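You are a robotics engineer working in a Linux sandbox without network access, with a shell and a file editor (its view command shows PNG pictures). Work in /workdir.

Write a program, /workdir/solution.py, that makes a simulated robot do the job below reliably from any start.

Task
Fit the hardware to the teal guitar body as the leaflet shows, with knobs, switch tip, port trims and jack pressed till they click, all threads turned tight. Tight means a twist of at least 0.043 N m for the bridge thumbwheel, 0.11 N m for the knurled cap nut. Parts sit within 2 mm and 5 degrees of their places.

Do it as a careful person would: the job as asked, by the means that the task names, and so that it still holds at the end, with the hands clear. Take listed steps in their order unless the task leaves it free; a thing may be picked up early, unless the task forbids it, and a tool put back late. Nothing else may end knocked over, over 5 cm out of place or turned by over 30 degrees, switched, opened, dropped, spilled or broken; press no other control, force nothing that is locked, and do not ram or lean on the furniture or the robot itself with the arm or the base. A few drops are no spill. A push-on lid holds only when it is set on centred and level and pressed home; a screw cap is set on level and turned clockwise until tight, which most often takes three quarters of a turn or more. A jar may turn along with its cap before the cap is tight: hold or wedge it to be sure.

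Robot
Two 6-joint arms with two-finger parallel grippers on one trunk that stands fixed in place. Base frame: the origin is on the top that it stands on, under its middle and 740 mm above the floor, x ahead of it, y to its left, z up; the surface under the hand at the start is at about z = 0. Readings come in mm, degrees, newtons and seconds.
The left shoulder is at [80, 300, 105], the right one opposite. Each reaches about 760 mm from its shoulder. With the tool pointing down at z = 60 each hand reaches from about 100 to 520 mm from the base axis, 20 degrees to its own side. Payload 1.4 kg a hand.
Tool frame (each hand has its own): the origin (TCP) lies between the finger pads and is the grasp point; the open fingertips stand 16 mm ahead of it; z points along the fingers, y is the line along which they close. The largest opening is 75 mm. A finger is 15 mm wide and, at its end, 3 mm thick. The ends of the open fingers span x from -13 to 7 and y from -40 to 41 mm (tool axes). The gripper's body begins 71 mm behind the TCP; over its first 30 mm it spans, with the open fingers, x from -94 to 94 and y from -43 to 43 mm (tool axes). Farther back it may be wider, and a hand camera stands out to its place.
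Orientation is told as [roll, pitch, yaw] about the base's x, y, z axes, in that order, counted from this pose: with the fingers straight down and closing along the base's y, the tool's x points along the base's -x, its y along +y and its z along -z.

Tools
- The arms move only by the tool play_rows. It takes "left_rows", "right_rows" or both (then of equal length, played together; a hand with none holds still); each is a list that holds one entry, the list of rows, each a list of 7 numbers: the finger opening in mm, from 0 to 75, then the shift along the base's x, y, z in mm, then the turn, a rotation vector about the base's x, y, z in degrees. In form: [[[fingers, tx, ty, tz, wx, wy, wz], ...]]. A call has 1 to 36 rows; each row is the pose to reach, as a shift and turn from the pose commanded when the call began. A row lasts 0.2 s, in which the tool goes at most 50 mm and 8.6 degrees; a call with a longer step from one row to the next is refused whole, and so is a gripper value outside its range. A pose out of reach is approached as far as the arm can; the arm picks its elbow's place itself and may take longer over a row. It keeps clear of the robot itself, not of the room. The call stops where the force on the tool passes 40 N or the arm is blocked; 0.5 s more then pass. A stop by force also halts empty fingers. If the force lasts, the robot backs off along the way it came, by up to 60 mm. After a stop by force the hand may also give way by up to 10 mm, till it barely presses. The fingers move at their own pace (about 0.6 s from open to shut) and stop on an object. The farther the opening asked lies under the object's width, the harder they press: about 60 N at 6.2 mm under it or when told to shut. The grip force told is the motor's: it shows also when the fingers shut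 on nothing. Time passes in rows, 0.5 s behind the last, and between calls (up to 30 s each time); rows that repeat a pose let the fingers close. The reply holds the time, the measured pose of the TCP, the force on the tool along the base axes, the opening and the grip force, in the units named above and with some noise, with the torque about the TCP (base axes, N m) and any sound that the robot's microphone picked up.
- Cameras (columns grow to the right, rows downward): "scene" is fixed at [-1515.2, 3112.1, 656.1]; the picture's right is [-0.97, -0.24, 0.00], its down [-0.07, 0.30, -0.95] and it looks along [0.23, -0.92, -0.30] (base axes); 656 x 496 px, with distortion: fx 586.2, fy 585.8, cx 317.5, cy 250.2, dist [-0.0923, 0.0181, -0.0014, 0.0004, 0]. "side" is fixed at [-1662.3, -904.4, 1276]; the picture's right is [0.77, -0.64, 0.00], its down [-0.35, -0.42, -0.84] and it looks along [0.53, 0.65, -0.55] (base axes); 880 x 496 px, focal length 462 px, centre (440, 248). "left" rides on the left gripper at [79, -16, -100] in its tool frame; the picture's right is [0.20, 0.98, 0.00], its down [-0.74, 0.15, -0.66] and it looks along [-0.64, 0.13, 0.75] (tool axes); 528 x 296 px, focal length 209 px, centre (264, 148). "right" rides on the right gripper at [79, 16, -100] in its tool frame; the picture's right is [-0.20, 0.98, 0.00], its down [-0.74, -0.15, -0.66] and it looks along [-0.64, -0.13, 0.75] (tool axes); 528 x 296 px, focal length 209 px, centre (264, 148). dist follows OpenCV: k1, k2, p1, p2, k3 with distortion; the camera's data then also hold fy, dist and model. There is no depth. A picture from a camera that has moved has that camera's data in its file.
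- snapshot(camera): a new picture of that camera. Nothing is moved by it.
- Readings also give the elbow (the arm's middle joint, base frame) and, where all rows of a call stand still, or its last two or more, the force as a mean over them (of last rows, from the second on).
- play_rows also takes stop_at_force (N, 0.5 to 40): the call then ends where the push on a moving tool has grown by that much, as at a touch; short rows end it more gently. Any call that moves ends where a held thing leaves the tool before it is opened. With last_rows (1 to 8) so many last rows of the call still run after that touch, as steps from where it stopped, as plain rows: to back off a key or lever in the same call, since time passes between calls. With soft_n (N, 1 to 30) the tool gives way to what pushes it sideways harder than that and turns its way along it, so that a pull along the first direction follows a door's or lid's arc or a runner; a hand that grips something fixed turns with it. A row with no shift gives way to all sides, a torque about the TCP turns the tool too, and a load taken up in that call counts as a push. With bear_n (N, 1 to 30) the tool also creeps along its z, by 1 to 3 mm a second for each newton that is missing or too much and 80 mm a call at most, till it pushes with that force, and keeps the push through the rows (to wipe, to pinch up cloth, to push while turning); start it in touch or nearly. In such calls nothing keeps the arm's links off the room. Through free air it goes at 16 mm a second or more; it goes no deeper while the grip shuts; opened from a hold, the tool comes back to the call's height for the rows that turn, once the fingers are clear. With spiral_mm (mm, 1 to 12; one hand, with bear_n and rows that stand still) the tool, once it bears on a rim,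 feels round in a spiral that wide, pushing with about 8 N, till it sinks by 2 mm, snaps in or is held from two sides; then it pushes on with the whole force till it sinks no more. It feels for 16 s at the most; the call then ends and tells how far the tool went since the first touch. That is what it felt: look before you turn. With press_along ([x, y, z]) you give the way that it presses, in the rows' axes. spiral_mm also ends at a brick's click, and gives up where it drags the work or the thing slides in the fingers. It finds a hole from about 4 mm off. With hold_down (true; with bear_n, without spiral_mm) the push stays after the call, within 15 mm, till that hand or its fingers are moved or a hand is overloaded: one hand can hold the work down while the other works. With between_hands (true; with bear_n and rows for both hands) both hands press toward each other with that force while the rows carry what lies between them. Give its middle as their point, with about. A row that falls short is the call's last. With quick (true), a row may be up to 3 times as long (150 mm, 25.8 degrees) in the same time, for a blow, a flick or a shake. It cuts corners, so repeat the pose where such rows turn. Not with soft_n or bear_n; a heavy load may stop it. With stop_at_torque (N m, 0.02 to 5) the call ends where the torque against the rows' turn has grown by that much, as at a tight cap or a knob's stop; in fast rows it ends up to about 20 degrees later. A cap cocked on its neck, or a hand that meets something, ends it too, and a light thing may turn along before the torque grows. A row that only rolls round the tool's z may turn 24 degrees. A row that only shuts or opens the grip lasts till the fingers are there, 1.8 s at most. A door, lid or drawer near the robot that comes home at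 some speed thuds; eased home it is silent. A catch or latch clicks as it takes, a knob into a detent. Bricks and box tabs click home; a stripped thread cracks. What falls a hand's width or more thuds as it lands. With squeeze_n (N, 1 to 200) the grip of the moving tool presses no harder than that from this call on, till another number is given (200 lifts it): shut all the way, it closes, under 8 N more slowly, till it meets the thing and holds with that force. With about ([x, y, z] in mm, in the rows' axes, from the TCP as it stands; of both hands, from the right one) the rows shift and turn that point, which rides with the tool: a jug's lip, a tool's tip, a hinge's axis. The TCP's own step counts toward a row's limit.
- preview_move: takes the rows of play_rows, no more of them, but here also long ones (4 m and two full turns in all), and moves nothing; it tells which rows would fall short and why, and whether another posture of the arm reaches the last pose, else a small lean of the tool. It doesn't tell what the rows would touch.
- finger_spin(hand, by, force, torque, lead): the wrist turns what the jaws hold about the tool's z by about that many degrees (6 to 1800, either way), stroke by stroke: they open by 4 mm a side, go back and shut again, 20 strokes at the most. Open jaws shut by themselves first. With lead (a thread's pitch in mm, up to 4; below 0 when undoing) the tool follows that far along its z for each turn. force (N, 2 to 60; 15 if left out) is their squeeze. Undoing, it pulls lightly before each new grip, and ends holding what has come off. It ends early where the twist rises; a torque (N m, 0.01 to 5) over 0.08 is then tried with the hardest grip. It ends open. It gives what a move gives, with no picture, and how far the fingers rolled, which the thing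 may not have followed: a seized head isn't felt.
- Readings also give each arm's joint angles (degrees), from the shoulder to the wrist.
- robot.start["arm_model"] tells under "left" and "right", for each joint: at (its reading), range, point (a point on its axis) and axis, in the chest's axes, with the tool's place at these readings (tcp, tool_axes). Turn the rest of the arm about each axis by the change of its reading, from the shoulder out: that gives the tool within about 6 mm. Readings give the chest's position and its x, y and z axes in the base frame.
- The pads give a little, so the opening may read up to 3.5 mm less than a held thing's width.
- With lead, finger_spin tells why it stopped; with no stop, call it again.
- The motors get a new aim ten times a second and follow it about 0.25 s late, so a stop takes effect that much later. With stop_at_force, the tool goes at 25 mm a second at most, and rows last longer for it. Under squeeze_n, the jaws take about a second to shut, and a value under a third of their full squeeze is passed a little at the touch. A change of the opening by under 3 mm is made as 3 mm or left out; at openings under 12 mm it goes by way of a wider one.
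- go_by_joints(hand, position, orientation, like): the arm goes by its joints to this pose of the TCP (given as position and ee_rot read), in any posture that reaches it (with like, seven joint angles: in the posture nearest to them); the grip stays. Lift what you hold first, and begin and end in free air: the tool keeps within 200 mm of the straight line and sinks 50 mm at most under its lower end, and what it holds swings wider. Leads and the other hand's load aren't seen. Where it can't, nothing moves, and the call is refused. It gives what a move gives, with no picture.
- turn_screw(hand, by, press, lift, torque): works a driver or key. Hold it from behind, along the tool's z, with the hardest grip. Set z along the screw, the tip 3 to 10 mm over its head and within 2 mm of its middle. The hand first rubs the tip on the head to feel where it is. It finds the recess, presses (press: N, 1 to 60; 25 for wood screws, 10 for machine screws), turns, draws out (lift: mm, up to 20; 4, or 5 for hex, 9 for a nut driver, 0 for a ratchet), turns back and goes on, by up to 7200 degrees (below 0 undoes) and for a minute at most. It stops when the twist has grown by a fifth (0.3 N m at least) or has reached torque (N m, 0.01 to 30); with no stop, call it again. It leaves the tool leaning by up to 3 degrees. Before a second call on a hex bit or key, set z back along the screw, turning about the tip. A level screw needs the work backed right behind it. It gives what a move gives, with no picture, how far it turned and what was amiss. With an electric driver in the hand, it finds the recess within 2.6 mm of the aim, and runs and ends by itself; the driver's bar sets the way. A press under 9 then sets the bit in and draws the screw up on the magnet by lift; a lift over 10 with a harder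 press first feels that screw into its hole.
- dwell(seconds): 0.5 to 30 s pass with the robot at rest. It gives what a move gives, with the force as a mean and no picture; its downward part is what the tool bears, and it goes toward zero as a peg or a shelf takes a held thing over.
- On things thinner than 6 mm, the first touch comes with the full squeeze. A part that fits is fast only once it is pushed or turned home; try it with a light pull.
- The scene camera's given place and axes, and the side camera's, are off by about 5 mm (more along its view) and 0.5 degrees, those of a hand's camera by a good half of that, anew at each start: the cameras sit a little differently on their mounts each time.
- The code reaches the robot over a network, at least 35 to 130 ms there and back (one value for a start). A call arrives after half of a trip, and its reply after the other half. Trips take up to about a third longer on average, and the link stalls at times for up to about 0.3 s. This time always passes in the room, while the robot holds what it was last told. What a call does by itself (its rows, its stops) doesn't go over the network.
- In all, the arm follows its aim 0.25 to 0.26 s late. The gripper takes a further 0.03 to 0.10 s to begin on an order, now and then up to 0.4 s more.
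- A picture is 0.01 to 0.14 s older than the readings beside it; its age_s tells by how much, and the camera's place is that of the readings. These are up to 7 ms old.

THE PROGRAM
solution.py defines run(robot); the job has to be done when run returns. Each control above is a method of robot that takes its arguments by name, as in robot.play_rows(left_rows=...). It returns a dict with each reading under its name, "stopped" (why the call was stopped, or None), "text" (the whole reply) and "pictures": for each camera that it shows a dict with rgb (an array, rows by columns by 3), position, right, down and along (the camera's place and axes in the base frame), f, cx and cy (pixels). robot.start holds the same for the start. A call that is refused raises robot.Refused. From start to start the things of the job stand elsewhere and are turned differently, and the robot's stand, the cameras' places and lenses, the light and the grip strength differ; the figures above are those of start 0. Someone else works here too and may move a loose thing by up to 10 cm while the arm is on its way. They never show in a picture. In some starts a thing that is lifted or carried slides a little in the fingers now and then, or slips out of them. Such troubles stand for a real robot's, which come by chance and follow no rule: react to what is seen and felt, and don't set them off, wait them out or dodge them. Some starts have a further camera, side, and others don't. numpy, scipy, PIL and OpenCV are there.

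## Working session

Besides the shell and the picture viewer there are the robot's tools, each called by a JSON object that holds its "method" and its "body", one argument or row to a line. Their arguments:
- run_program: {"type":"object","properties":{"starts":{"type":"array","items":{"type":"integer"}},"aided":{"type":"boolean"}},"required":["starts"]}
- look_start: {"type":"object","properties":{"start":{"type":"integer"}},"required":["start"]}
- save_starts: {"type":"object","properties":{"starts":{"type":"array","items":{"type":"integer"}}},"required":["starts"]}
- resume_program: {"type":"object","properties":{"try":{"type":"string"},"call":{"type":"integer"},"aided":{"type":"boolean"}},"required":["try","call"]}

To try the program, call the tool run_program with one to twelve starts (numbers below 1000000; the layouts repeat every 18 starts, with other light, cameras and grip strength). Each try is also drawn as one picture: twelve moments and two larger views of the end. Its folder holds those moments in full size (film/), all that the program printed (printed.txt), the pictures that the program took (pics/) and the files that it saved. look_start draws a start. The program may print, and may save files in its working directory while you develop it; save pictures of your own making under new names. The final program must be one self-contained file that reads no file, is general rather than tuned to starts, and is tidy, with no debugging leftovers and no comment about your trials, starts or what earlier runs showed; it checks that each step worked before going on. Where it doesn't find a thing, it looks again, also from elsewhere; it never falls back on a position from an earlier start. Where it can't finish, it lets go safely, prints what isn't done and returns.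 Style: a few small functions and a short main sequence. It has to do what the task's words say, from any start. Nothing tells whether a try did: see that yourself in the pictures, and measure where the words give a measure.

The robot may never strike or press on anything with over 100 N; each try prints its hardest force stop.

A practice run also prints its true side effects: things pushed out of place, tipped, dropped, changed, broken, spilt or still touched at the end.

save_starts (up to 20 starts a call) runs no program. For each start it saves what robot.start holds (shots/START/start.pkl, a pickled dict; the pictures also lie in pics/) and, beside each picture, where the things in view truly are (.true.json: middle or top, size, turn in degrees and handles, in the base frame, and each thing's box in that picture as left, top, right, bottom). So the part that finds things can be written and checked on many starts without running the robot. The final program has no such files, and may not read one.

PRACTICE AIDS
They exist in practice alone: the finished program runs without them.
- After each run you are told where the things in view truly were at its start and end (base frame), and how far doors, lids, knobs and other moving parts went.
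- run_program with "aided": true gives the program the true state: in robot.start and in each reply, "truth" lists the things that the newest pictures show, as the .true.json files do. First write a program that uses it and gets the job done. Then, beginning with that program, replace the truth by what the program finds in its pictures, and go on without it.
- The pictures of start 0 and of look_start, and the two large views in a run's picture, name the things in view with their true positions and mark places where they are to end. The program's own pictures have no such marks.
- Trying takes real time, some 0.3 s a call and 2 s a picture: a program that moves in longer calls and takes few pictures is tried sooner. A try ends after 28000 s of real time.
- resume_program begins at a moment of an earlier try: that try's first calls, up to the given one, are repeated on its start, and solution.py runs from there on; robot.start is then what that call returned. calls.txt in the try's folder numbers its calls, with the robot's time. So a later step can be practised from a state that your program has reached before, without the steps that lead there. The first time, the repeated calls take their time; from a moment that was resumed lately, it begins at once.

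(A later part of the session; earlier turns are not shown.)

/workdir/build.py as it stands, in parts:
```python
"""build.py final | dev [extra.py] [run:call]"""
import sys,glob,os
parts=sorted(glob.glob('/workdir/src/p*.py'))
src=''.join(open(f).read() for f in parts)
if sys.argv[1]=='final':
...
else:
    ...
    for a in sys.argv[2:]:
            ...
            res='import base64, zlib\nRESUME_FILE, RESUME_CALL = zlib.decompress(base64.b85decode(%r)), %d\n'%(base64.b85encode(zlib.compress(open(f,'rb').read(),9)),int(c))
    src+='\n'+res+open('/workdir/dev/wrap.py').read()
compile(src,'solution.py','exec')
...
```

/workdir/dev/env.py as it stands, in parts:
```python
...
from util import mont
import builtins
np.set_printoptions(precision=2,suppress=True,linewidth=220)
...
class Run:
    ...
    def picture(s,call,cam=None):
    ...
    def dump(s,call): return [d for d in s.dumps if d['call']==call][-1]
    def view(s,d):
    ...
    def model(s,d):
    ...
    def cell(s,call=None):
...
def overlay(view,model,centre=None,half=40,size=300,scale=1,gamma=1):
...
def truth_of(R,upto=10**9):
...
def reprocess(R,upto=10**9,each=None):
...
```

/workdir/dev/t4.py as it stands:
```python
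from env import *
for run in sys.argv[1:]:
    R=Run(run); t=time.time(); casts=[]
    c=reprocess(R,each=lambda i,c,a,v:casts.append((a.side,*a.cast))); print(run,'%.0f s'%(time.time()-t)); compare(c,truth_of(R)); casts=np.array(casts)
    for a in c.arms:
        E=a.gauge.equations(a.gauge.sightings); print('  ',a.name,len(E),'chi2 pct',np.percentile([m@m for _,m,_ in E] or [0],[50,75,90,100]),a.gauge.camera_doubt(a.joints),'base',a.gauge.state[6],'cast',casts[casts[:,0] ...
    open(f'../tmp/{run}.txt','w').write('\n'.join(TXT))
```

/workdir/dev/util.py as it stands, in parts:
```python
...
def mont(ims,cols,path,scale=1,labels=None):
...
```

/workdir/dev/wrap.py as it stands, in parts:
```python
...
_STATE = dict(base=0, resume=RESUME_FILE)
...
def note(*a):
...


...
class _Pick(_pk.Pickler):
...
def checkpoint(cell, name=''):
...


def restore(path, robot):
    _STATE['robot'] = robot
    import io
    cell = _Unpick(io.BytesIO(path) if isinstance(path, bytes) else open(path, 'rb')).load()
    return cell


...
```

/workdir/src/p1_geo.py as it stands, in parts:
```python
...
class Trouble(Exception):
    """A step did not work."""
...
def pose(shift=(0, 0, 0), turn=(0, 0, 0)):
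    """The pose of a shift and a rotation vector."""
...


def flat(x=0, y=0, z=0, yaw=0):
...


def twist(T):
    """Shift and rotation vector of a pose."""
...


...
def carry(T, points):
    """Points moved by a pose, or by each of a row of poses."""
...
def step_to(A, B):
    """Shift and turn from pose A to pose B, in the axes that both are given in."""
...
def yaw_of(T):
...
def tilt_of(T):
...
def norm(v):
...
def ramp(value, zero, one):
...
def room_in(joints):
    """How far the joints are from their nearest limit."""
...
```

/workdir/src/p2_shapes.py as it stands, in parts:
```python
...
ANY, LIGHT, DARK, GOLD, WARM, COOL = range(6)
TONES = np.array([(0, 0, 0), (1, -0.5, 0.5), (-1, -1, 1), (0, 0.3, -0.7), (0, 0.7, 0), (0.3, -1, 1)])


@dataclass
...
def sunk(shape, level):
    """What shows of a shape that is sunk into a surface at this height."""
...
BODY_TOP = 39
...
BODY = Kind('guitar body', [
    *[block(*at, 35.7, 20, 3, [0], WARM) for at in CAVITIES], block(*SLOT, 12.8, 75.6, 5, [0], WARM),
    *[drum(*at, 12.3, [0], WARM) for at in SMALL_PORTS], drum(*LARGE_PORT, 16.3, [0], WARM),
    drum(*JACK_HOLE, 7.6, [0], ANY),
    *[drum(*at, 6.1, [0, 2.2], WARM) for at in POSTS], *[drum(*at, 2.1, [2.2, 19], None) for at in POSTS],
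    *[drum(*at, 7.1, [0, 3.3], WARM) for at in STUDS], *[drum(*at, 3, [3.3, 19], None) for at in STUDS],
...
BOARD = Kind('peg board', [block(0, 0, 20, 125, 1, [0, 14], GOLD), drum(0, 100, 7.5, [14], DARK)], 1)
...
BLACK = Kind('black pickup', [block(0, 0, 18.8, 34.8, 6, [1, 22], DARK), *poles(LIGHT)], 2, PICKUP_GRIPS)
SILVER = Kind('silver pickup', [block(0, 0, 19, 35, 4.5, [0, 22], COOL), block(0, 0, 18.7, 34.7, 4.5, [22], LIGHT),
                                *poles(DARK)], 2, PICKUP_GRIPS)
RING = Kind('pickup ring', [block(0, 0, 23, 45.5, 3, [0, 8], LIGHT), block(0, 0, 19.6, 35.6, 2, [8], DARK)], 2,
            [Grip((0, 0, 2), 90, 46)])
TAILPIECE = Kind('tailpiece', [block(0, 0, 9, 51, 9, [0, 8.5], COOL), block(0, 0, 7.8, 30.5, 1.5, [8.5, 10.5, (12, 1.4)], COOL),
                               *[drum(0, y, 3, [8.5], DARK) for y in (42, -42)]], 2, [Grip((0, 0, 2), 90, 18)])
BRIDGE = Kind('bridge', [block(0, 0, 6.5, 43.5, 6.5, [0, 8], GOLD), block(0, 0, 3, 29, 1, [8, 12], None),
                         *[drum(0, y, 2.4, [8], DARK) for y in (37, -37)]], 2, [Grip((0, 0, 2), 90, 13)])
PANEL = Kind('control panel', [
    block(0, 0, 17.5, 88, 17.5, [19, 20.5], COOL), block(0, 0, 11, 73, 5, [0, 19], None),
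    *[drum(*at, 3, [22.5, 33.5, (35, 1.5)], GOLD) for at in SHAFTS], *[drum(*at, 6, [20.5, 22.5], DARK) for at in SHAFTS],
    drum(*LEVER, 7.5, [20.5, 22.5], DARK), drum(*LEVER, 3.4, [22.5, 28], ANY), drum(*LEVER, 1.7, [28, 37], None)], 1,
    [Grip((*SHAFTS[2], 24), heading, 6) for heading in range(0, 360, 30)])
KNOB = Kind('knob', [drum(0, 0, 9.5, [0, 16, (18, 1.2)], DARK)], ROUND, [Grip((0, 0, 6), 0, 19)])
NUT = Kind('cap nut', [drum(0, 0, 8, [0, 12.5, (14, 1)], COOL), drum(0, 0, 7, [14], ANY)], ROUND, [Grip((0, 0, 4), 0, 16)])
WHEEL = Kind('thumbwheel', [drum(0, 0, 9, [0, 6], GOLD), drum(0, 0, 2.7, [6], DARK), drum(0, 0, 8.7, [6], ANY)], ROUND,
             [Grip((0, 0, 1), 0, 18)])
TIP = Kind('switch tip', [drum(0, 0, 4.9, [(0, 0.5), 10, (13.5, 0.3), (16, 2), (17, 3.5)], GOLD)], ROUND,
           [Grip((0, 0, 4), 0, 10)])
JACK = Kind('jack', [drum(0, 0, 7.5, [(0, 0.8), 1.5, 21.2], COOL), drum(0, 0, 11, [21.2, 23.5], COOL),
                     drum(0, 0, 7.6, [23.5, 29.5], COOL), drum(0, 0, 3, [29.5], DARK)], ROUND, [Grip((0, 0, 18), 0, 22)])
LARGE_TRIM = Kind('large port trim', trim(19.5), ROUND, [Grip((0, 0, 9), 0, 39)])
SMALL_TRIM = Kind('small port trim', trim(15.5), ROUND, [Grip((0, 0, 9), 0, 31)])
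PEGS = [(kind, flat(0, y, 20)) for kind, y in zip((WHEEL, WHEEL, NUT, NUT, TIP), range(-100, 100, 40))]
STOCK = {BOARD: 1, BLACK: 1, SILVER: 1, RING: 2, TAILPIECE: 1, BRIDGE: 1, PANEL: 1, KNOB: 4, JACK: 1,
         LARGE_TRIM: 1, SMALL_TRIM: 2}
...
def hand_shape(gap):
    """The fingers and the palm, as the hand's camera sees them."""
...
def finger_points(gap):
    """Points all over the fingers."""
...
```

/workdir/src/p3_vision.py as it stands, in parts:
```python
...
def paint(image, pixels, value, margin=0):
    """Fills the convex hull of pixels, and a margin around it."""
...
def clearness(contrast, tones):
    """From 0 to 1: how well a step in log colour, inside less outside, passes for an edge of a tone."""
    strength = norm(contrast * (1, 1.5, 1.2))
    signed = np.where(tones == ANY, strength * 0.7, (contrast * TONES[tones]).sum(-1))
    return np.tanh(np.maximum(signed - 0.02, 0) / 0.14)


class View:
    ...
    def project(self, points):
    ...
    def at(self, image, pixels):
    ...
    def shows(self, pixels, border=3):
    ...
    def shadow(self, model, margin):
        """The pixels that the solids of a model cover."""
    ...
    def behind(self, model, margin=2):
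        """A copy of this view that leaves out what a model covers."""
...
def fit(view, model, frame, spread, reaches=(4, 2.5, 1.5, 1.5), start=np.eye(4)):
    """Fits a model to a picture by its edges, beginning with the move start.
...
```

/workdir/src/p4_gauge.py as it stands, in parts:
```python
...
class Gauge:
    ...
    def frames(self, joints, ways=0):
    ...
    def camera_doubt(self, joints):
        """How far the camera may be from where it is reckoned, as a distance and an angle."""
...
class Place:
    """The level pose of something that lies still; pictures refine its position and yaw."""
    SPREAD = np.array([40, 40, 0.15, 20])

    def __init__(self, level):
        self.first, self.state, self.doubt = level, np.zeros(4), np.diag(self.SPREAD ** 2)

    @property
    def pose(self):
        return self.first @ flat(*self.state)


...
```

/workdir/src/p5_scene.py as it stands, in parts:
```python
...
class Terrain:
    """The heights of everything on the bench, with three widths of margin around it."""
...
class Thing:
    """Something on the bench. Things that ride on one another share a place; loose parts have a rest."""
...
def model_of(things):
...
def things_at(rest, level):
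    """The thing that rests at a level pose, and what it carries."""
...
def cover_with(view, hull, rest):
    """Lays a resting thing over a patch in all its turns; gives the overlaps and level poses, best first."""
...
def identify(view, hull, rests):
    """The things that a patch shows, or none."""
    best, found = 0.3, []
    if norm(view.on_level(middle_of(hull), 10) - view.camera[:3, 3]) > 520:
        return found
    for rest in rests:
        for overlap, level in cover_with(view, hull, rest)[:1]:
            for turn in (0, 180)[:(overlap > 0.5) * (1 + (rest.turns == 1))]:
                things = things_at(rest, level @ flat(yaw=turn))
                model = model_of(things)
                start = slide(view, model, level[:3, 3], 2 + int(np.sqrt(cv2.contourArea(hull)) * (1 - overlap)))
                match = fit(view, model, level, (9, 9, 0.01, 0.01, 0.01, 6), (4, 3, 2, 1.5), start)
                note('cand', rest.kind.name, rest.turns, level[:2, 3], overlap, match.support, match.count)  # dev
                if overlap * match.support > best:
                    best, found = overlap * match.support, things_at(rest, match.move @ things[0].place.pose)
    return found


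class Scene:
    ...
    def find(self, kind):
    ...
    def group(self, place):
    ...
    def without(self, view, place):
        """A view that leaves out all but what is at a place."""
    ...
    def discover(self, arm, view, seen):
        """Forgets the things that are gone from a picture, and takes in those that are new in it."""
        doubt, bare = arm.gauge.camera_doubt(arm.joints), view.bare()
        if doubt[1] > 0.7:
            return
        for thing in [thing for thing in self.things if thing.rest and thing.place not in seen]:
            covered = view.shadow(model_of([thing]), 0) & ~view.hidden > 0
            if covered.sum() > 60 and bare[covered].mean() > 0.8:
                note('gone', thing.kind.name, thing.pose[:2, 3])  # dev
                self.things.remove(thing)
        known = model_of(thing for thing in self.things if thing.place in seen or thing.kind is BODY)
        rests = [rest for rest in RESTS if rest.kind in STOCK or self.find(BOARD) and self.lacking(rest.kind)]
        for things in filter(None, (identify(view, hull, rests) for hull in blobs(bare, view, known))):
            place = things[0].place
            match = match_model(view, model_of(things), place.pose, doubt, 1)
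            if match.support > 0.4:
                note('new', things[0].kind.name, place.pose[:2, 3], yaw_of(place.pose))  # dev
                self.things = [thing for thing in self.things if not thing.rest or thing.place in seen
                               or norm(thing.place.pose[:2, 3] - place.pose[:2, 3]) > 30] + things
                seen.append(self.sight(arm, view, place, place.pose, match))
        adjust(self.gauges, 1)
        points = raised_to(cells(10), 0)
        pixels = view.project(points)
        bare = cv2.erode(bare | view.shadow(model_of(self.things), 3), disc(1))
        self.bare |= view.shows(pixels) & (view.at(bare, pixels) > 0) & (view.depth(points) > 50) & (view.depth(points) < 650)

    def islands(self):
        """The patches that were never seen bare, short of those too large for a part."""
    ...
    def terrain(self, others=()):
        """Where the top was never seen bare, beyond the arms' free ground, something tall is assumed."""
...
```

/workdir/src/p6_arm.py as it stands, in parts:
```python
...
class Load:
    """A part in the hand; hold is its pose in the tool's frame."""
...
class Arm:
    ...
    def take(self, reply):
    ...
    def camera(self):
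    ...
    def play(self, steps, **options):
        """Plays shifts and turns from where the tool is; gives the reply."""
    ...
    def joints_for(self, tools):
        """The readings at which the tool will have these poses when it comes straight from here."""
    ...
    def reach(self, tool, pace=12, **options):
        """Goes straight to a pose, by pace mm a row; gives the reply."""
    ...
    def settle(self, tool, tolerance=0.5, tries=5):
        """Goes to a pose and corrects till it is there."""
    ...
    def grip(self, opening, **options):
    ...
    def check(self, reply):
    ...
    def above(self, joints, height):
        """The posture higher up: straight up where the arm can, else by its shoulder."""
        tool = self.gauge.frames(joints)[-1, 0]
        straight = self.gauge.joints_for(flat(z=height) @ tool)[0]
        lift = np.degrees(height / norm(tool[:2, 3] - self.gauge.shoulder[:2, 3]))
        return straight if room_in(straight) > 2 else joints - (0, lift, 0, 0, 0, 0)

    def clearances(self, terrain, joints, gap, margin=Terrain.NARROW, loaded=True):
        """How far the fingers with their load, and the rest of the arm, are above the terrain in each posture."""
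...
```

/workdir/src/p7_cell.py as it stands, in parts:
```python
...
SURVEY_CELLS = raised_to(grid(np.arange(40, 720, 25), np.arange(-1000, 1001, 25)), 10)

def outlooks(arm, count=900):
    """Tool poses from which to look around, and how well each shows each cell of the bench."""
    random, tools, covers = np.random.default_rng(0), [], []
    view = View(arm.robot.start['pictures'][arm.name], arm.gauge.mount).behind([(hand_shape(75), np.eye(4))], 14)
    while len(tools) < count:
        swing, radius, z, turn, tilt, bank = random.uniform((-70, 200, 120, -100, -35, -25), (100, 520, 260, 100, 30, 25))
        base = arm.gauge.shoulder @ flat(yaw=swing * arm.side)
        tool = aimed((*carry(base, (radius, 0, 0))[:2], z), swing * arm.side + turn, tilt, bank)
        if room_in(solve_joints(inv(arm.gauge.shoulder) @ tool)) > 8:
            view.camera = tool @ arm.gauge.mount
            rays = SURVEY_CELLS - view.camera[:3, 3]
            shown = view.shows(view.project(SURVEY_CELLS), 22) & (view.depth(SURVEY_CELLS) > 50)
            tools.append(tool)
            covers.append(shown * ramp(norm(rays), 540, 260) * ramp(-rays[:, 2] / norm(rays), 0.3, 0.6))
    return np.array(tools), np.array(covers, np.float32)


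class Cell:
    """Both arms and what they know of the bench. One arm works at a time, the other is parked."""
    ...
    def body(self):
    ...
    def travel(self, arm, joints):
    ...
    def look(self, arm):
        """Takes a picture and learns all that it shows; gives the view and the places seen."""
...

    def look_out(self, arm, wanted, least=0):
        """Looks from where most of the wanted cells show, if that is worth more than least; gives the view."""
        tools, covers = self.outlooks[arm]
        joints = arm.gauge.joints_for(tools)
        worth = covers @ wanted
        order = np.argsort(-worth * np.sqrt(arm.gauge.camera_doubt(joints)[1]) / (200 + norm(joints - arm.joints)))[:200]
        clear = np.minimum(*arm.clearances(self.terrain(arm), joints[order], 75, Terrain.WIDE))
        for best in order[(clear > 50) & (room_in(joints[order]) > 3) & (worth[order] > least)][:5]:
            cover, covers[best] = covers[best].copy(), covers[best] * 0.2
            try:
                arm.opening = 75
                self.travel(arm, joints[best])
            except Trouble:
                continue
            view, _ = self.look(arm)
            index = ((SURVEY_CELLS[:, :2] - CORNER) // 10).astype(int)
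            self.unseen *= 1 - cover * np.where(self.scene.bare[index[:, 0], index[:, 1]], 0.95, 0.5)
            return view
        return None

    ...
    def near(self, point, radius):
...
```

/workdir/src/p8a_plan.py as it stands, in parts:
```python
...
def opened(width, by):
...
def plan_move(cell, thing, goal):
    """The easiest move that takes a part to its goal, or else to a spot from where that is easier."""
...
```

```bash
cd /workdir/dev && cat > t6.py <<'EOF'
from env import *
import collections
S=collections.defaultdict(list)
for run in sys.argv[1:]:
    R=Run(run)
    def each(i,cell,a,v):
        for t in cell.scene.things:
            if not t.rest or norm(t.pose[:3,3]-v.camera[:3,3])>450: continue
            m=v.shadow(model_of([t]),0)>0
            if m.sum()<25 or v.hidden[m].any() or not v.shows(v.project(carry(t.pose,t.kind.points))).all(): continue
            rgb=v.colour[m]; S[t.kind.name].append(np.r_[np.median(rgb,0),rgb.mean(0)])
    c=reprocess(R,each=each)
    pickle.dump(dict(S),open('../tmp/col.pkl','wb'))
    with open(f'../tmp/cell_{run}.pkl','wb') as f: _STATE['robot']=c.arms[0].robot; _STATE['outlooks']=c.outlooks; _Pick(f).dump(c)
for k,v in S.items():
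    v=np.array(v); print('%-16s'%k,len(v),'mean',v.mean(0),'sd',v.std(0))
EOF
sed -i 's/^import builtins/import builtins\n__all__=None/' env.py && sed -i '/^__all__=None/d' env.py && echo '__all__=[k for k in globals() if not k.startswith("__")]' >> env.py && python3 t6.py 009_start7 009_start13 009_start2
python3 - <<'EOF'
import sys; sys.path.insert(0,'/workdir/dev')
from env import *
R=Run('009_start7'); ds=R.dumps
ims=[overlay(R.view(d),R.model(d)) for d in ds[8:20:2]]
mont(ims,2,'/workdir/tmp/a.png')
EOF
```

```text
control panel    9 mean [ 0.43  0.02 -0.04  0.33  0.04 -0.07] sd [0.08 0.01 0.01 0.16 0.02 0.03]
knob             60 mean [-0.54  0.11 -0.07 -0.6   0.11 -0.08] sd [0.16 0.03 0.03 0.18 0.01 0.02]
large port trim  15 mean [-0.07  0.16 -0.41 -0.08  0.15 -0.35] sd [0.16 0.01 0.03 0.13 0.02 0.02]
bridge           7 mean [ 0.47  0.15 -0.46  0.34  0.17 -0.52] sd [0.1  0.02 0.04 0.1  0.04 0.1 ]
tailpiece        11 mean [ 0.44  0.03 -0.07  0.33  0.05 -0.08] sd [0.14 0.03 0.07 0.16 0.04 0.07]
small port trim  20 mean [ 0.14  0.14 -0.38  0.02  0.15 -0.36] sd [0.25 0.05 0.12 0.2  0.05 0.1 ]
black pickup     12 mean [-0.56  0.03 -0.03 -0.57  0.04 -0.04] sd [0.07 0.01 0.01 0.11 0.02 0.01]
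thumbwheel       12 mean [ 0.56  0.18 -0.49  0.47  0.2  -0.5 ] sd [0.19 0.02 0.04 0.18 0.02 0.03]
cap nut          15 mean [ 0.21  0.13 -0.16  0.19  0.12 -0.17] sd [0.2  0.03 0.03 0.16 0.01 0.02]
switch tip       10 mean [ 0.24  0.43 -0.74  0.22  0.43 -0.77] sd [0.13 0.02 0.12 0.11 0.02 0.08]
pickup ring      10 mean [ 0.02  0.16 -0.19  0.18  0.15 -0.2 ] sd [0.15 0.03 0.01 0.14 0.01 0.02]
jack             10 mean [ 0.07  0.07 -0.09  0.1   0.09 -0.09] sd [0.16 0.03 0.02 0.19 0.02 0.02]
silver pickup    10 mean [ 0.41  0.03 -0.05  0.23  0.06 -0.07] sd [0.15 0.01 0.02 0.13 0.02 0.02]
```

View /workdir/tmp/a.png

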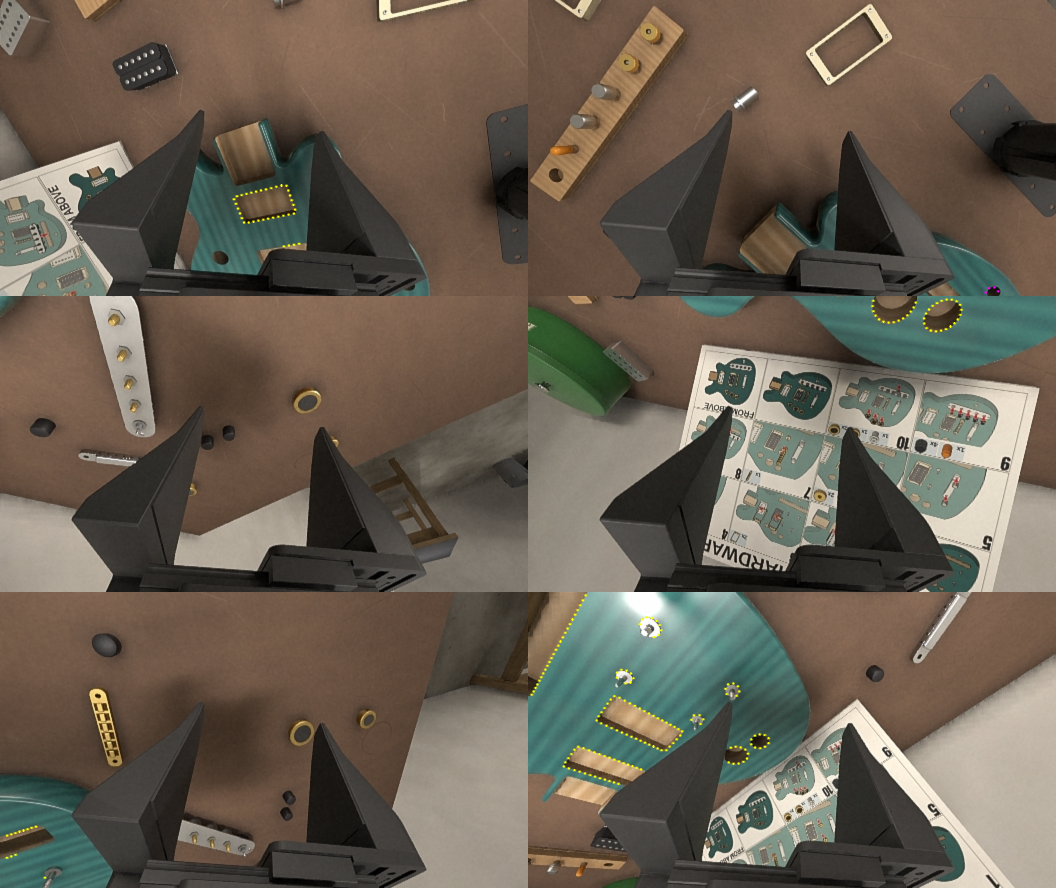

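```bash
cd /workdir && python3 - <<'EOF'
s=open('src/p2_shapes.py').read()
s=s.replace('''STOCK = {''','''COLOURS = {BOARD: (0.45, 0.24, -0.38), BLACK: (-0.57, 0.04, -0.04), SILVER: (0.25, 0.06, -0.07), RING: (0.2, 0.15, -0.2),
           TAILPIECE: (0.33, 0.05, -0.08), BRIDGE: (0.34, 0.17, -0.5), PANEL: (0.33, 0.04, -0.07), KNOB: (-0.6, 0.11, -0.08),
           NUT: (0.15, 0.1, -0.1), WHEEL: (0.4, 0.2, -0.5), TIP: (0.2, 0.43, -0.75), JACK: (0.1, 0.09, -0.09),
           LARGE_TRIM: (0, 0.15, -0.38), SMALL_TRIM: (0, 0.15, -0.38)}
STOCK = {''')
open('src/p2_shapes.py','w').write(s)
s=open('src/p5_scene.py').read()
s=s.replace('''    for rest in rests:
        for overlap, level in cover_with(view, hull, rest)[:1]:
''','''    patch = np.zeros_like(view.hidden)
    paint(patch, hull, 1)
    colour = view.colour[patch > 0].mean(0)
    for rest in rests:
        likeness = np.exp(-0.5 * norm((colour - COLOURS[rest.kind]) / (0.6, 0.2, 0.22)) ** 4)
        for overlap, level in cover_with(view, hull, rest)[:1] if likeness > best else []:
''')
s=s.replace("level[:2, 3], overlap, match.support, match.count)  # dev","level[:2, 3], overlap, match.support, match.count, likeness, colour)  # dev")
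s=s.replace('''                if overlap * match.support > best:
                    best, found = overlap * match.support, things_at''','''                if likeness * overlap * match.support > best:
                    best, found = likeness * overlap * match.support, things_at''')
open('src/p5_scene.py','w').write(s)
s=open('src/p7_cell.py').read()
s=s.replace("behind([(hand_shape(75), np.eye(4))], 14)","behind([(hand_shape(12), np.eye(4))], 14)")
i=s.index("    def look_out(")
s=s[:i]+'''    def look_out(self, arm, worth, least=0):
        """Looks from an outlook that is near and worth much, and more than least; gives the view."""
        tools, covers, fresh = self.outlooks[arm]
        joints, worth = arm.gauge.joints_for(tools), worth * fresh
        order = np.argsort(-worth * np.sqrt(arm.gauge.camera_doubt(joints)[1]) / (200 + norm(joints - arm.joints)))[:200]
        clear = np.minimum(*arm.clearances(self.terrain(arm), joints[order], 75, Terrain.WIDE))
        for best in order[(clear > 55) & (room_in(joints[order]) > 3) & (worth[order] > least)][:5]:
            fresh[best] *= 0.2
            try:
                arm.opening = arm.opening if arm.load else 75 if len(arm.gauge.finger_sightings) < 4 else 12
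                self.travel(arm, joints[best])
            except Trouble:
                continue
            view, _ = self.look(arm)
            self.unseen *= 1 - 0.95 * covers[best]
            return view
        return None

    def look_at(self, arm, wanted, least=0):
        return self.look_out(arm, self.outlooks[arm][1] @ wanted, least)

    def find_body(self):
        teal = np.zeros(len(SURVEY_CELLS))
        for arm in [self.arms[k // 3 % 2] for k in range(18)]:
            view = self.look_at(arm, (self.unseen + 0.1) * (SURVEY_CELLS[:, 0] > 150) + 20 * teal)
            if self.scene.find(BODY):
                return arm
            if view:
                pixels = view.project(SURVEY_CELLS)
                teal = np.where(view.shows(pixels), view.at(view.teal(), pixels), teal)
        raise Trouble('the guitar body was not found')

    def sweep(self, arm, wanted, least, done=lambda: False):
        """Looks over those of the wanted cells that were not seen lately."""
        for _ in range(14):
            if done() or not self.look_at(arm, self.unseen * wanted, least):
                break

    def study_islands(self, done):
        """Looks at each unexplained patch so that all of it is in the picture."""
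        tried = np.zeros((0, 2))
        while not done() and len(tried) < 16:
            choices = []
            for island in self.scene.islands():
                tries = (norm(tried - island.mean(0)) < 50).sum()
                wanted = norm(SURVEY_CELLS[:, None, :2] - island).min(1) < 20
                for arm in self.arms if tries < 3 and wanted.any() else []:
                    worth = self.outlooks[arm][1][:, wanted].min(1)
                    urge = worth.max() * min(len(island), 12) * 0.3 ** tries * (1 if arm in self.parked else 2)
                    choices.append((urge, arm, worth, island.mean(0)))
            if not choices:
                break
            _, arm, worth, middle = max(choices, key=lambda choice: choice[0])
            note('island', middle, worth.max())  # dev
            tried = np.vstack([tried, middle])
            self.look_out(arm, worth ** 2)

    def survey(self):
        """Finds the body, gauges each arm by it, and looks the bench over."""
        first = self.find_body()
        self.unseen[:] = 1
        for arm in sorted(self.arms, key=lambda arm: arm is not first):
            for _ in range(10):
                if sum(sighting[0] is self.body.place for sighting in arm.gauge.sightings) < 5:
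                    self.look_at(arm, near(self.body.pose, 130))
            self.sweep(arm, near(self.body.pose, 680) * (0.2 + 0.8 * (SURVEY_CELLS[:, 1] * arm.side > 0)), 5)
        self.study_islands(lambda: not any(map(self.scene.lacking, STOCK)))
'''
s=s.replace("return np.array(tools), np.array(covers, np.float32)","return np.array(tools), np.array(covers, np.float32), np.ones(count)")
s=s.replace('''def outlooks(arm, count=900):
    """Tool poses from which to look around, and how well each shows each cell of the bench."""''','''def near(T, radius):
    return ramp(norm(SURVEY_CELLS[:, :2] - T[:2, 3]), radius + 25, radius - 25)


def outlooks(arm, count=900):
    """Tool poses from which to look around, how well each shows each cell of the bench, and how fresh it is."""''')
open('src/p7_cell.py','w').write(s)
s=open('dev/wrap.py').read()
s=s.replace("    return cell\n","    if robot is not None: cell.outlooks = {a: outlooks(a) for a in cell.arms}\n    return cell\n")
open('dev/wrap.py','w').write(s)
EOF
python3 build.py dev; cd dev; python3 t4.py 009_start13; grep -h "cand peg" ../tmp/009_start13.txt | head -5;  grep -h "cand" ../tmp/009_start13.txt | wc -l
```

```text
1447 lines 69122 bytes
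009_start13 10 s
   FALSE tailpiece [141.91  85.01]
   missing [('peg board', [373.0, -747.0]), ('thumbwheel', [282.0, -789.0]), ('cap nut', [355.0, -756.0]), ('thumbwheel', [319.0, -772.0]), ('cap nut', [391.0, -739.0]), ('switch tip', [428.0, -722.0]), ('bridge', [148.0, 90.0])]
   found 15 of 22 shift [ 2.52 -1.22] scale 0.9979 yaw -0.20 err med 0.7 max 2.2 knob
   left 52 chi2 pct [ 2.98  4.68 13.33 86.15] [1.05 0.17] base [ 8.97  3.17 -1.26  0.11 -0.85  0.03] cast [ 4.82  0.02 -0.01] [0.13 0.   0.  ]
   right 58 chi2 pct [ 2.69  4.51  8.35 32.84] [0.9 0.2] base [-4.88 -2.71 -1.81  0.21 -0.78  0.02] cast [4.67 0.01 0.03] [0.06 0.   0.  ]
58
```

```bash
cd /workdir/dev; grep -h "tailpiece\|bridge" ../tmp/009_start13.txt | grep -v "^[0-9]* sight" | head -20; python3 - <<'EOF'
from env import *
R=Run('009_start13')
for t in truth_of(R):
    if t['k'] in('bridge','tailpiece'): print(t)
EOF
```

```text
49 cand bridge 2 [147.1 93.2] 0.78 0.59 113 1.00 [0.37 0.15 -0.45]
49 new bridge [148.4 92.4] 160.7
65 cand tailpiece 2 [346.1 231.1] 0.78 0.55 192 0.99 [0.46 0.03 -0.03]
65 new tailpiece [346.4 230.6] 39.5
71 unmatched bridge 0.16 95
71 cand tailpiece 2 [338.6 -32.4] 0.58 0.31 132 0.36 [-0.34 0.13 -0.11]
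81 unmatched bridge 0.22 117
81 cand tailpiece 2 [143.4 91.2] 0.76 0.44 192 0.93 [0.35 0.07 -0.21]
81 new tailpiece [142.2 84.2] 160.3
89 unmatched tailpiece 0.45 158
89 cand tailpiece 2 [144.0 91.0] 0.83 0.42 162 0.83 [0.39 0.09 -0.25]
89 cand bridge 2 [143.9 91.2] 0.76 0.14 101 0.31 [0.39 0.09 -0.25]
{'name': 'silver tailpiece', 'centre': [352.0, 230.0, 6.0], 'size': [18.0, 102.0, 12.0], 'yaw': -140.0, 'tilt': 0, 'foot_top_z': [0.0, 12.0], 'k': 'tailpiece'}
{'name': 'gold bridge', 'centre': [148.0, 90.0, 6.0], 'size': [13.0, 87.0, 12.0], 'yaw': -20.0, 'tilt': 0, 'foot_top_z': [0.0, 12.0], 'k': 'bridge'}
```

```bash
cd /workdir/dev; python3 - <<'EOF'
from env import *
R=Run('009_start13'); ims=[]
for c in (49,71,81,89):
    d=R.dump(c); v=R.view(d)
    ims.append(overlay(v,None,(145,91,6),60,330))
for c in (49,65,71,81):
    d=R.dump(c); v=R.view(d)
    ims.append(overlay(v,None,(346,231,6),60,330))
mont(ims,4,'../tmp/a.png')
EOF
```

```text
(no output)
```

View /workdir/tmp/a.png

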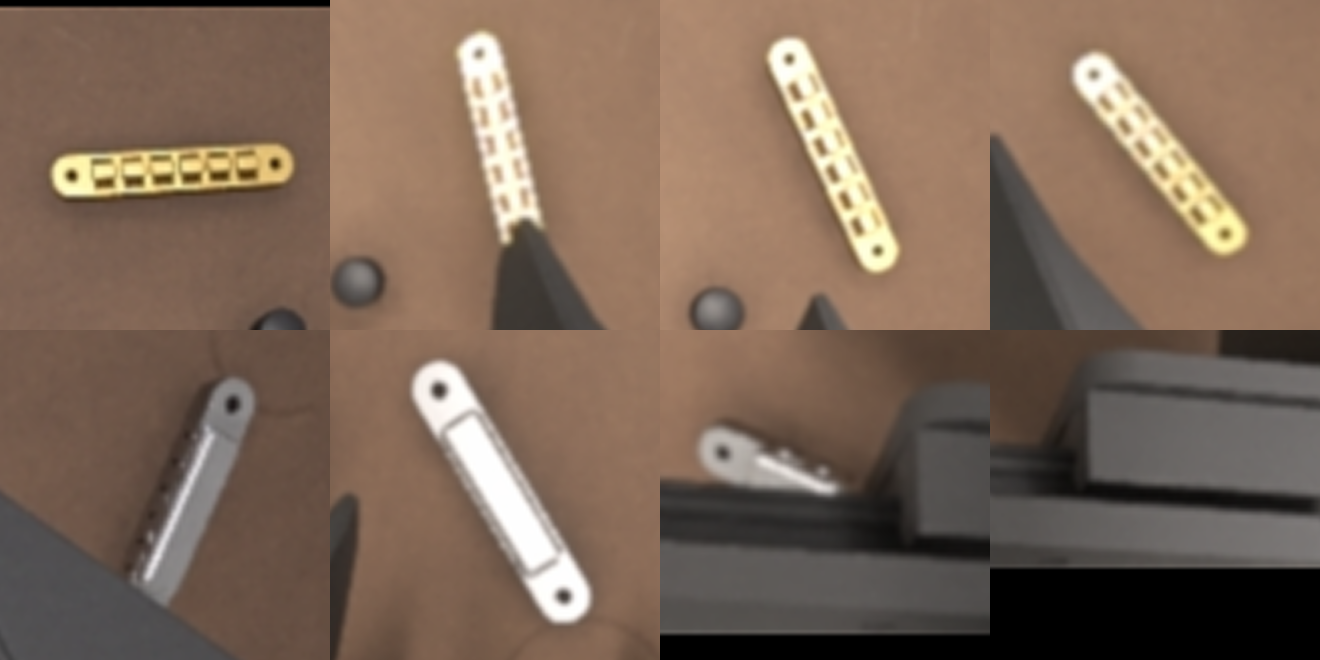

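```bash
cd /workdir && python3 - <<'EOF'
s=open('src/p3_vision.py').read()
s=s.replace('''    signed = np.where(tones == ANY, strength * 0.7, (contrast * TONES[tones]).sum(-1))
''','''    signed = np.where(tones == ANY, strength * 0.7, (contrast * TONES[tones]).sum(-1))
    signed = np.where(tones == GOLD, np.maximum(signed, contrast @ GLARE), signed)
''')
open('src/p3_vision.py','w').write(s)
s=open('src/p2_shapes.py').read()
s=s.replace('''(0, 0.7, 0), (0.3, -1, 1)])
''','''(0, 0.7, 0), (0.3, -1, 1)])
GLARE = np.array([0.3, -0.6, 0])
''')
open('src/p2_shapes.py','w').write(s)
s=open('src/p5_scene.py').read()
s=s.replace('''    colour = view.colour[patch > 0].mean(0)
''','''    colour, glare = view.colour[patch > 0].mean(0), (view.rgb[patch > 0, 1] > 235).mean()
''').replace("/ (0.6, 0.2, 0.22)) ** 4)","/ (0.6, 0.2, 0.22 + glare)) ** 4)")
s=s.replace('''things_at(rest, match.move @ things[0].place.pose)
    return found''','''things_at(rest, match.move @ things[0].place.pose)
                    found[0].place.merit = best
    return found''')
s=s.replace('''            if match.support > 0.4:
                note('new', things[0].kind.name, place.pose[:2, 3], yaw_of(place.pose))  # dev
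                self.things = [thing for thing in self.things if not thing.rest or thing.place in seen
                               or norm(thing.place.pose[:2, 3] - place.pose[:2, 3]) > 30] + things
''','''            rivals = [thing for thing in self.things if thing.rest and thing.place not in seen
                      and norm(thing.place.pose[:2, 3] - place.pose[:2, 3]) < 30]
            for rival in rivals:
                rival.place.merit *= 0.9
            if match.support > 0.4 and all(rival.place.merit < place.merit for rival in rivals):
                note('new', things[0].kind.name, place.pose[:2, 3], yaw_of(place.pose), place.merit)  # dev
                self.things = [thing for thing in self.things if thing not in rivals] + things
''')
open('src/p5_scene.py','w').write(s)
s=open('src/p4_gauge.py').read()
s=s.replace('''np.diag(self.SPREAD ** 2)

    @property
    def pose''','''np.diag(self.SPREAD ** 2)
        self.merit = 0.5

    @property
    def pose''').replace('''pictures refine its position and yaw."""''','''pictures refine its position and yaw.

    merit tells how sure it is what lies there.
    """''')
open('src/p4_gauge.py','w').write(s)
EOF
python3 build.py dev; cd dev; python3 t4.py 009_start13 009_start7;  grep -h "tailpiece\|bridge" ../tmp/009_start13.txt | head -20
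```

```text
1457 lines 69637 bytes
009_start13 10 s
   missing [('peg board', [373.0, -747.0]), ('thumbwheel', [282.0, -789.0]), ('cap nut', [355.0, -756.0]), ('thumbwheel', [319.0, -772.0]), ('cap nut', [391.0, -739.0]), ('switch tip', [428.0, -722.0])]
   found 16 of 22 shift [ 3.27 -1.25] scale 0.9983 yaw -0.22 err med 0.6 max 1.9 knob
   left 58 chi2 pct [ 2.69  5.53  7.41 57.29] [1.05 0.16] base [ 9.44  2.59 -2.11  0.06 -0.82  0.04] cast [ 4.82  0.02 -0.01] [0.13 0.   0.  ]
   right 59 chi2 pct [ 2.79  4.8  10.51 32.47] [0.9 0.2] base [-5.45 -2.5  -1.63  0.2  -0.85  0.01] cast [4.67 0.01 0.03] [0.06 0.   0.  ]
009_start7 11 s
   missing []
   found 22 of 22 shift [3.97 1.84] scale 0.9980 yaw 0.24 err med 0.7 max 2.1 small port trim
   left 81 chi2 pct [ 1.72  4.02 10.53 18.76] [0.69 0.16] base [10.11  1.74 -1.63  0.39 -0.88  0.03] cast [ 4.64  0.01 -0.01] [0.05 0.   0.  ]
   right 53 chi2 pct [  4.32  10.19  37.48 101.52] [0.99 0.13] base [-6.52 -2.73  0.17  0.04 -1.04 -0.03] cast [ 4.45 -0.07  0.05] [0.12 0.   0.01]
49 cand bridge 2 [146.9 93.1] 0.78 0.83 113 1.00 [0.37 0.15 -0.45]
49 new bridge [146.1 92.5] 160.9 0.65
49 sight bridge 0.79 110 2.05 [-2.66 1.49 -8.62 0.15 0.22 -0.01]
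65 sight bridge 0.79 68 1.84 [5.88 2.92 7.83 -0.02 -0.21 -0.46]
65 cand tailpiece 2 [344.0 230.3] 0.79 0.54 193 1.00 [0.46 0.03 -0.03]
65 new tailpiece [344.2 229.9] 39.4 0.42
65 sight tailpiece 0.53 195 0.45 [-0.18 -0.01 0.73 -0.28 0.56 0.06]
67 sight bridge 0.76 84 2.88 [-9.03 -7.23 -17.4 0.20 0.36 -0.54]
67 sight tailpiece 0.55 181 0.47 [0.45 0.52 0.13 -0.34 0.68 0.08]
69 sight tailpiece 0.64 159 0.50 [0.61 -0.35 -0.48 -0.07 0.29 -0.09]
71 sight bridge 0.80 77 2.20 [2.76 3.69 17.0 0.00 0.03 0.04]
71 cand tailpiece 2 [338.0 -32.0] 0.58 0.31 132 0.37 [-0.34 0.13 -0.11]
73 sight tailpiece 0.57 177 6.03 [-4.02 5.05 -7.09 0.07 -0.60 0.01]
75 sight tailpiece 0.56 229 2.49 [1.99 -2.68 0.67 0.12 0.58 0.40]
77 sight bridge 0.80 61 0.71 [0.78 0.28 0.58 -0.04 -0.05 0.33]
81 sight bridge 0.78 118 1.81 [-2.64 0.44 -1.57 0.11 0.30 -0.09]
83 sight tailpiece 0.61 217 1.07 [-0.20 0.26 0.40 0.12 -0.23 -0.29]
89 sight bridge 0.81 101 1.84 [0.68 -1.60 1.04 -0.06 -0.11 -0.22]
91 sight tailpiece 0.57 169 5.02 [-1.90 4.84 -5.91 -0.34 -0.42 -0.33]
93 sight tailpiece 0.54 184 3.18 [1.98 1.87 -3.12 0.03 0.02 -0.70]
```

```bash
cd /workdir && cat > src/p8b_skills.py <<'EOF'


# ------------------------------------------------------------------------------------ handling

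SQUEEZE = 35


def see_load(arm, view):
    """Learns from a picture how the part sits in the fingers."""
    model = [(arm.load.kind.shape, arm.part)]
    frame = arm.tool @ flat(z=10)
    loose = fit(view, model, frame, (3, 0.4, 3, 0.7, 6, 0.7), (6, 4, 3, 2, 1.5))  # dev
    match = fit(view, model, frame, (1.5, 0.4, 0.3, 0.5, 0.5, 0.5), (3, 2, 1.5, 1.5))
    note('load', match.support, match.count, twist(inv(frame) @ match.move @ frame), 'loose', loose.support, twist(inv(frame) @ loose.move @ frame))  # dev
    if match.support > 0.3:
        arm.load.hold = inv(arm.tool) @ match.move @ arm.part


def focus(cell, arm, place, frame):
    """Looks closely at a place; from then on the arm's poses count from what the picture shows there."""
    view = arm.view()
    own = cell.scene.without(view, place)
    if arm.load:
        see_load(arm, view)
        own = own.behind([(arm.load.kind.shape, arm.part)])
    spread = (3, 3, 2, 0.3, 0.3, 0.5) if place is cell.body.place else (3, 3, 0.4, 0.12, 0.12, 1)
    match = fit(own, model_of(cell.scene.group(place)), flat(*frame[:3, 3]), spread, (5, 3, 2, 1.5))
    note('focus', match.support, match.count, step_to(frame, match.move @ frame))  # dev
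    if match.support > 0.3:
        arm.correction = inv(match.move) @ arm.correction
    view.camera = arm.camera
    dump(cell, arm, view)  # dev
    return view


def lift(arm, height):
    joints = arm.above(arm.joints, height)
    arm.check(arm.reach(arm.correction @ arm.gauge.frames(joints)[-1, 0]))


def pick(cell, plan):
    arm, thing, load = plan.arm, plan.thing, plan.load

    def grasp(height=0):
        tool = thing.pose @ plan.source @ inv(load.hold)
        return arm.gauge.frames(arm.above(arm.gauge.joints_for(tool), height))[-1, 0] if height else tool

    arm.opening, planned = opened(load.width, 13), thing.pose
    cell.travel(arm, arm.gauge.joints_for(grasp(55))[0])
    _, seen = cell.look(arm)
    if thing.place not in seen or norm(step_to(planned, thing.pose)[:3]) > 8:
        raise Trouble(f'the {thing.kind.name} is not where it was')
    top = carry(thing.pose, thing.kind.points)[:, 2].max() + 4 - carry(grasp(), finger_points(0))[:, 2].min()
    arm.check(arm.reach(grasp(top)))
    focus(cell, arm, thing.place, thing.pose)
    arm.settle(grasp(top), 1)
    arm.check(arm.reach(grasp(), 4, stop_at_force=9))
    note('at grasp', step_to(arm.tool, grasp()))  # dev
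    arm.settle(grasp(), 0.8, 2)
    arm.grip(0, squeeze_n=SQUEEZE)
    note('gripped', arm.gap, load.width, arm.force)  # dev
    hold = inv(arm.tool) @ thing.pose @ plan.source
    hold[1, 3] = load.hold[1, 3]
    arm.load = Load(load.kind, hold, load.width)
    cell.scene.things.remove(thing)
    view = arm.view()  # dev
    see_load(arm, view)  # dev
    dump(cell, arm, view)  # dev
    lift(arm, 45)
    if arm.gap < load.width - 4:
        arm.load = None
        raise Trouble(f'the {thing.kind.name} is not in the hand')


def release(arm):
    load, arm.load = arm.load, None
    arm.grip(opened(load.width, 9), squeeze_n=200)


def put_down(cell, plan):
    arm, rest = plan.arm, plan.thing.rest
    tool = plan.target @ inv(arm.load.hold)
    cell.travel(arm, arm.above(arm.gauge.joints_for(tool), 40))
    view, _ = cell.look(arm)
    see_load(arm, view)
    arm.check(arm.reach(flat(z=6) @ plan.target @ inv(arm.load.hold)))
    arm.reach(flat(z=-4) @ plan.target @ inv(arm.load.hold), 2, stop_at_force=4)
    level = arm.part @ inv(rest.pose)
    note('put down', level[:3, 3], tilt_of(level), arm.force)  # dev
    release(arm)
    cell.scene.things += things_at(rest, flat(*level[:2, 3], 0, yaw_of(level)))
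    lift(arm, 50)


def insert(cell, arm, seat, host, offset):
    def tool(height):
        return flat(z=height) @ host.pose @ offset @ inv(arm.load.hold)

    def where():
        return step_to(host.pose @ offset, arm.part)

    cell.travel(arm, arm.above(arm.gauge.joints_for(tool(seat.entry)), 25))
    view, _ = cell.look(arm)
    see_load(arm, view)
    arm.check(arm.reach(tool(seat.entry + 5)))
    focus(cell, arm, host.place, host.pose @ offset)
    arm.settle(tool(seat.entry + 2), 0.35)
    focus(cell, arm, host.place, host.pose @ offset)
    arm.settle(tool(seat.entry + 2), 0.35)
    note('above', where(), arm.force)  # dev
    arm.reach(tool(-8), 2, stop_at_force=6)
    note('touch', where(), arm.force)  # dev
    focus(cell, arm, host.place, host.pose @ offset)
    note('touch seen', where(), arm.force)  # dev
    if where()[2] > seat.entry - 2:
        arm.play([np.zeros(6)] * 3, bear_n=10, spiral_mm=3, press_along=[0, 0, -1])
        focus(cell, arm, host.place, host.pose @ offset)
        note('spiral', where(), arm.force)  # dev
    if seat.finish == 'press' and not seat.release:
        arm.reach(tool(-15), 2, stop_at_force=32)
        note('pressed', where(), arm.force)  # dev
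        focus(cell, arm, host.place, host.pose @ offset)
        note('pressed seen', where(), arm.force)  # dev
        arm.play([(0, 0, 7, 0, 0, 0)])
    if seat.finish == 'screw':
        arm.take(arm.robot.finger_spin(hand=arm.name, by=720, force=10, torque=0.06 if seat.kind is WHEEL else 0.15, lead=1))
        note('spun', where(), arm.force)  # dev
        focus(cell, arm, host.place, host.pose @ offset)
    part = arm.part
    release(arm)
    lift(arm, 30)
    return part


def mount(cell, arm, seat, host, part):
    """Finds a part that was let go, and adds it to the body."""
    view = arm.view()
    level = BODY_TOP - part[2, 3]
    shape = sunk(seat.kind.shape, level) if level > 0 else seat.kind.shape
    part = flat(*part[:3, 3], yaw_of(part))
    match = fit(view, model_of(cell.scene.group(host.place)), part, (3, 3, 2, 0.3, 0.3, 0.5), (5, 3, 2, 1.5))
    arm.correction = inv(match.move) @ arm.correction
    view.camera = arm.camera
    match = fit(view, [(shape, part)], part, (1, 1, 4, 1, 1, 1), (6, 4, 3, 2, 1.5))
    note('mounted', match.support, match.count, step_to(host.pose @ seat.offset, match.move @ part))  # dev
    thing = Thing(seat.kind, host.place, inv(host.place.pose) @ match.move @ part, None, shape)
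    cell.scene.things.append(thing)
    dump(cell, arm, view)  # dev
    return thing


def fit_part(cell, seat):
    host = cell.scene.find(seat.host)[0]
    for _ in range(4):
        things = [thing for thing in cell.scene.find(seat.kind) if thing.rest]
        if not things:
            raise Trouble(f'no {seat.kind.name} was found')
        goal = flat(z=seat.release) @ host.pose @ seat.offset
        plan = min((plan_move(cell, thing, goal) for thing in things), key=lambda plan: plan.cost)
        note('PLAN', seat.kind.name, plan.arm.name, plan.cost, plan.direct, 180 - tilt_of(plan.target @ inv(plan.load.hold)))  # dev
        if plan.cost >= NO_WAY:
            raise Trouble(f'the {seat.kind.name} is out of reach')
        offset = flat(z=-seat.release) @ inv(host.pose) @ plan.target
        try:
            pick(cell, plan)
        except Trouble as trouble:
            note('TROUBLE', trouble)  # dev
            continue
        if plan.direct:
            return mount(cell, plan.arm, seat, host, insert(cell, plan.arm, seat, host, offset))
        put_down(cell, plan)
EOF
cat > dev/x1.py <<'EOF'
def trial(robot):
    cell = Cell(robot)
    cell.survey()
    checkpoint(cell, 'survey')
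    resumed(cell, SEATS[:2])


def resumed(cell, seats=None):
    for seat in seats:
        try:
            fit_part(cell, seat)
        except Trouble as t:
            print(t)
        checkpoint(cell, seat.kind.name)
EOF
python3 - <<'EOF'
s=open('/workdir/src/p6_arm.py').read()
s=s.replace('''        tool = self.gauge.frames(joints)[-1, 0]
        straight =''','''        joints = np.ravel(joints)
        tool = self.gauge.frames(joints)[-1, 0]
        straight =''')
open('/workdir/src/p6_arm.py','w').write(s)
EOF
python3 build.py dev dev/x1.py
```

```text
1645 lines 77276 bytes
```

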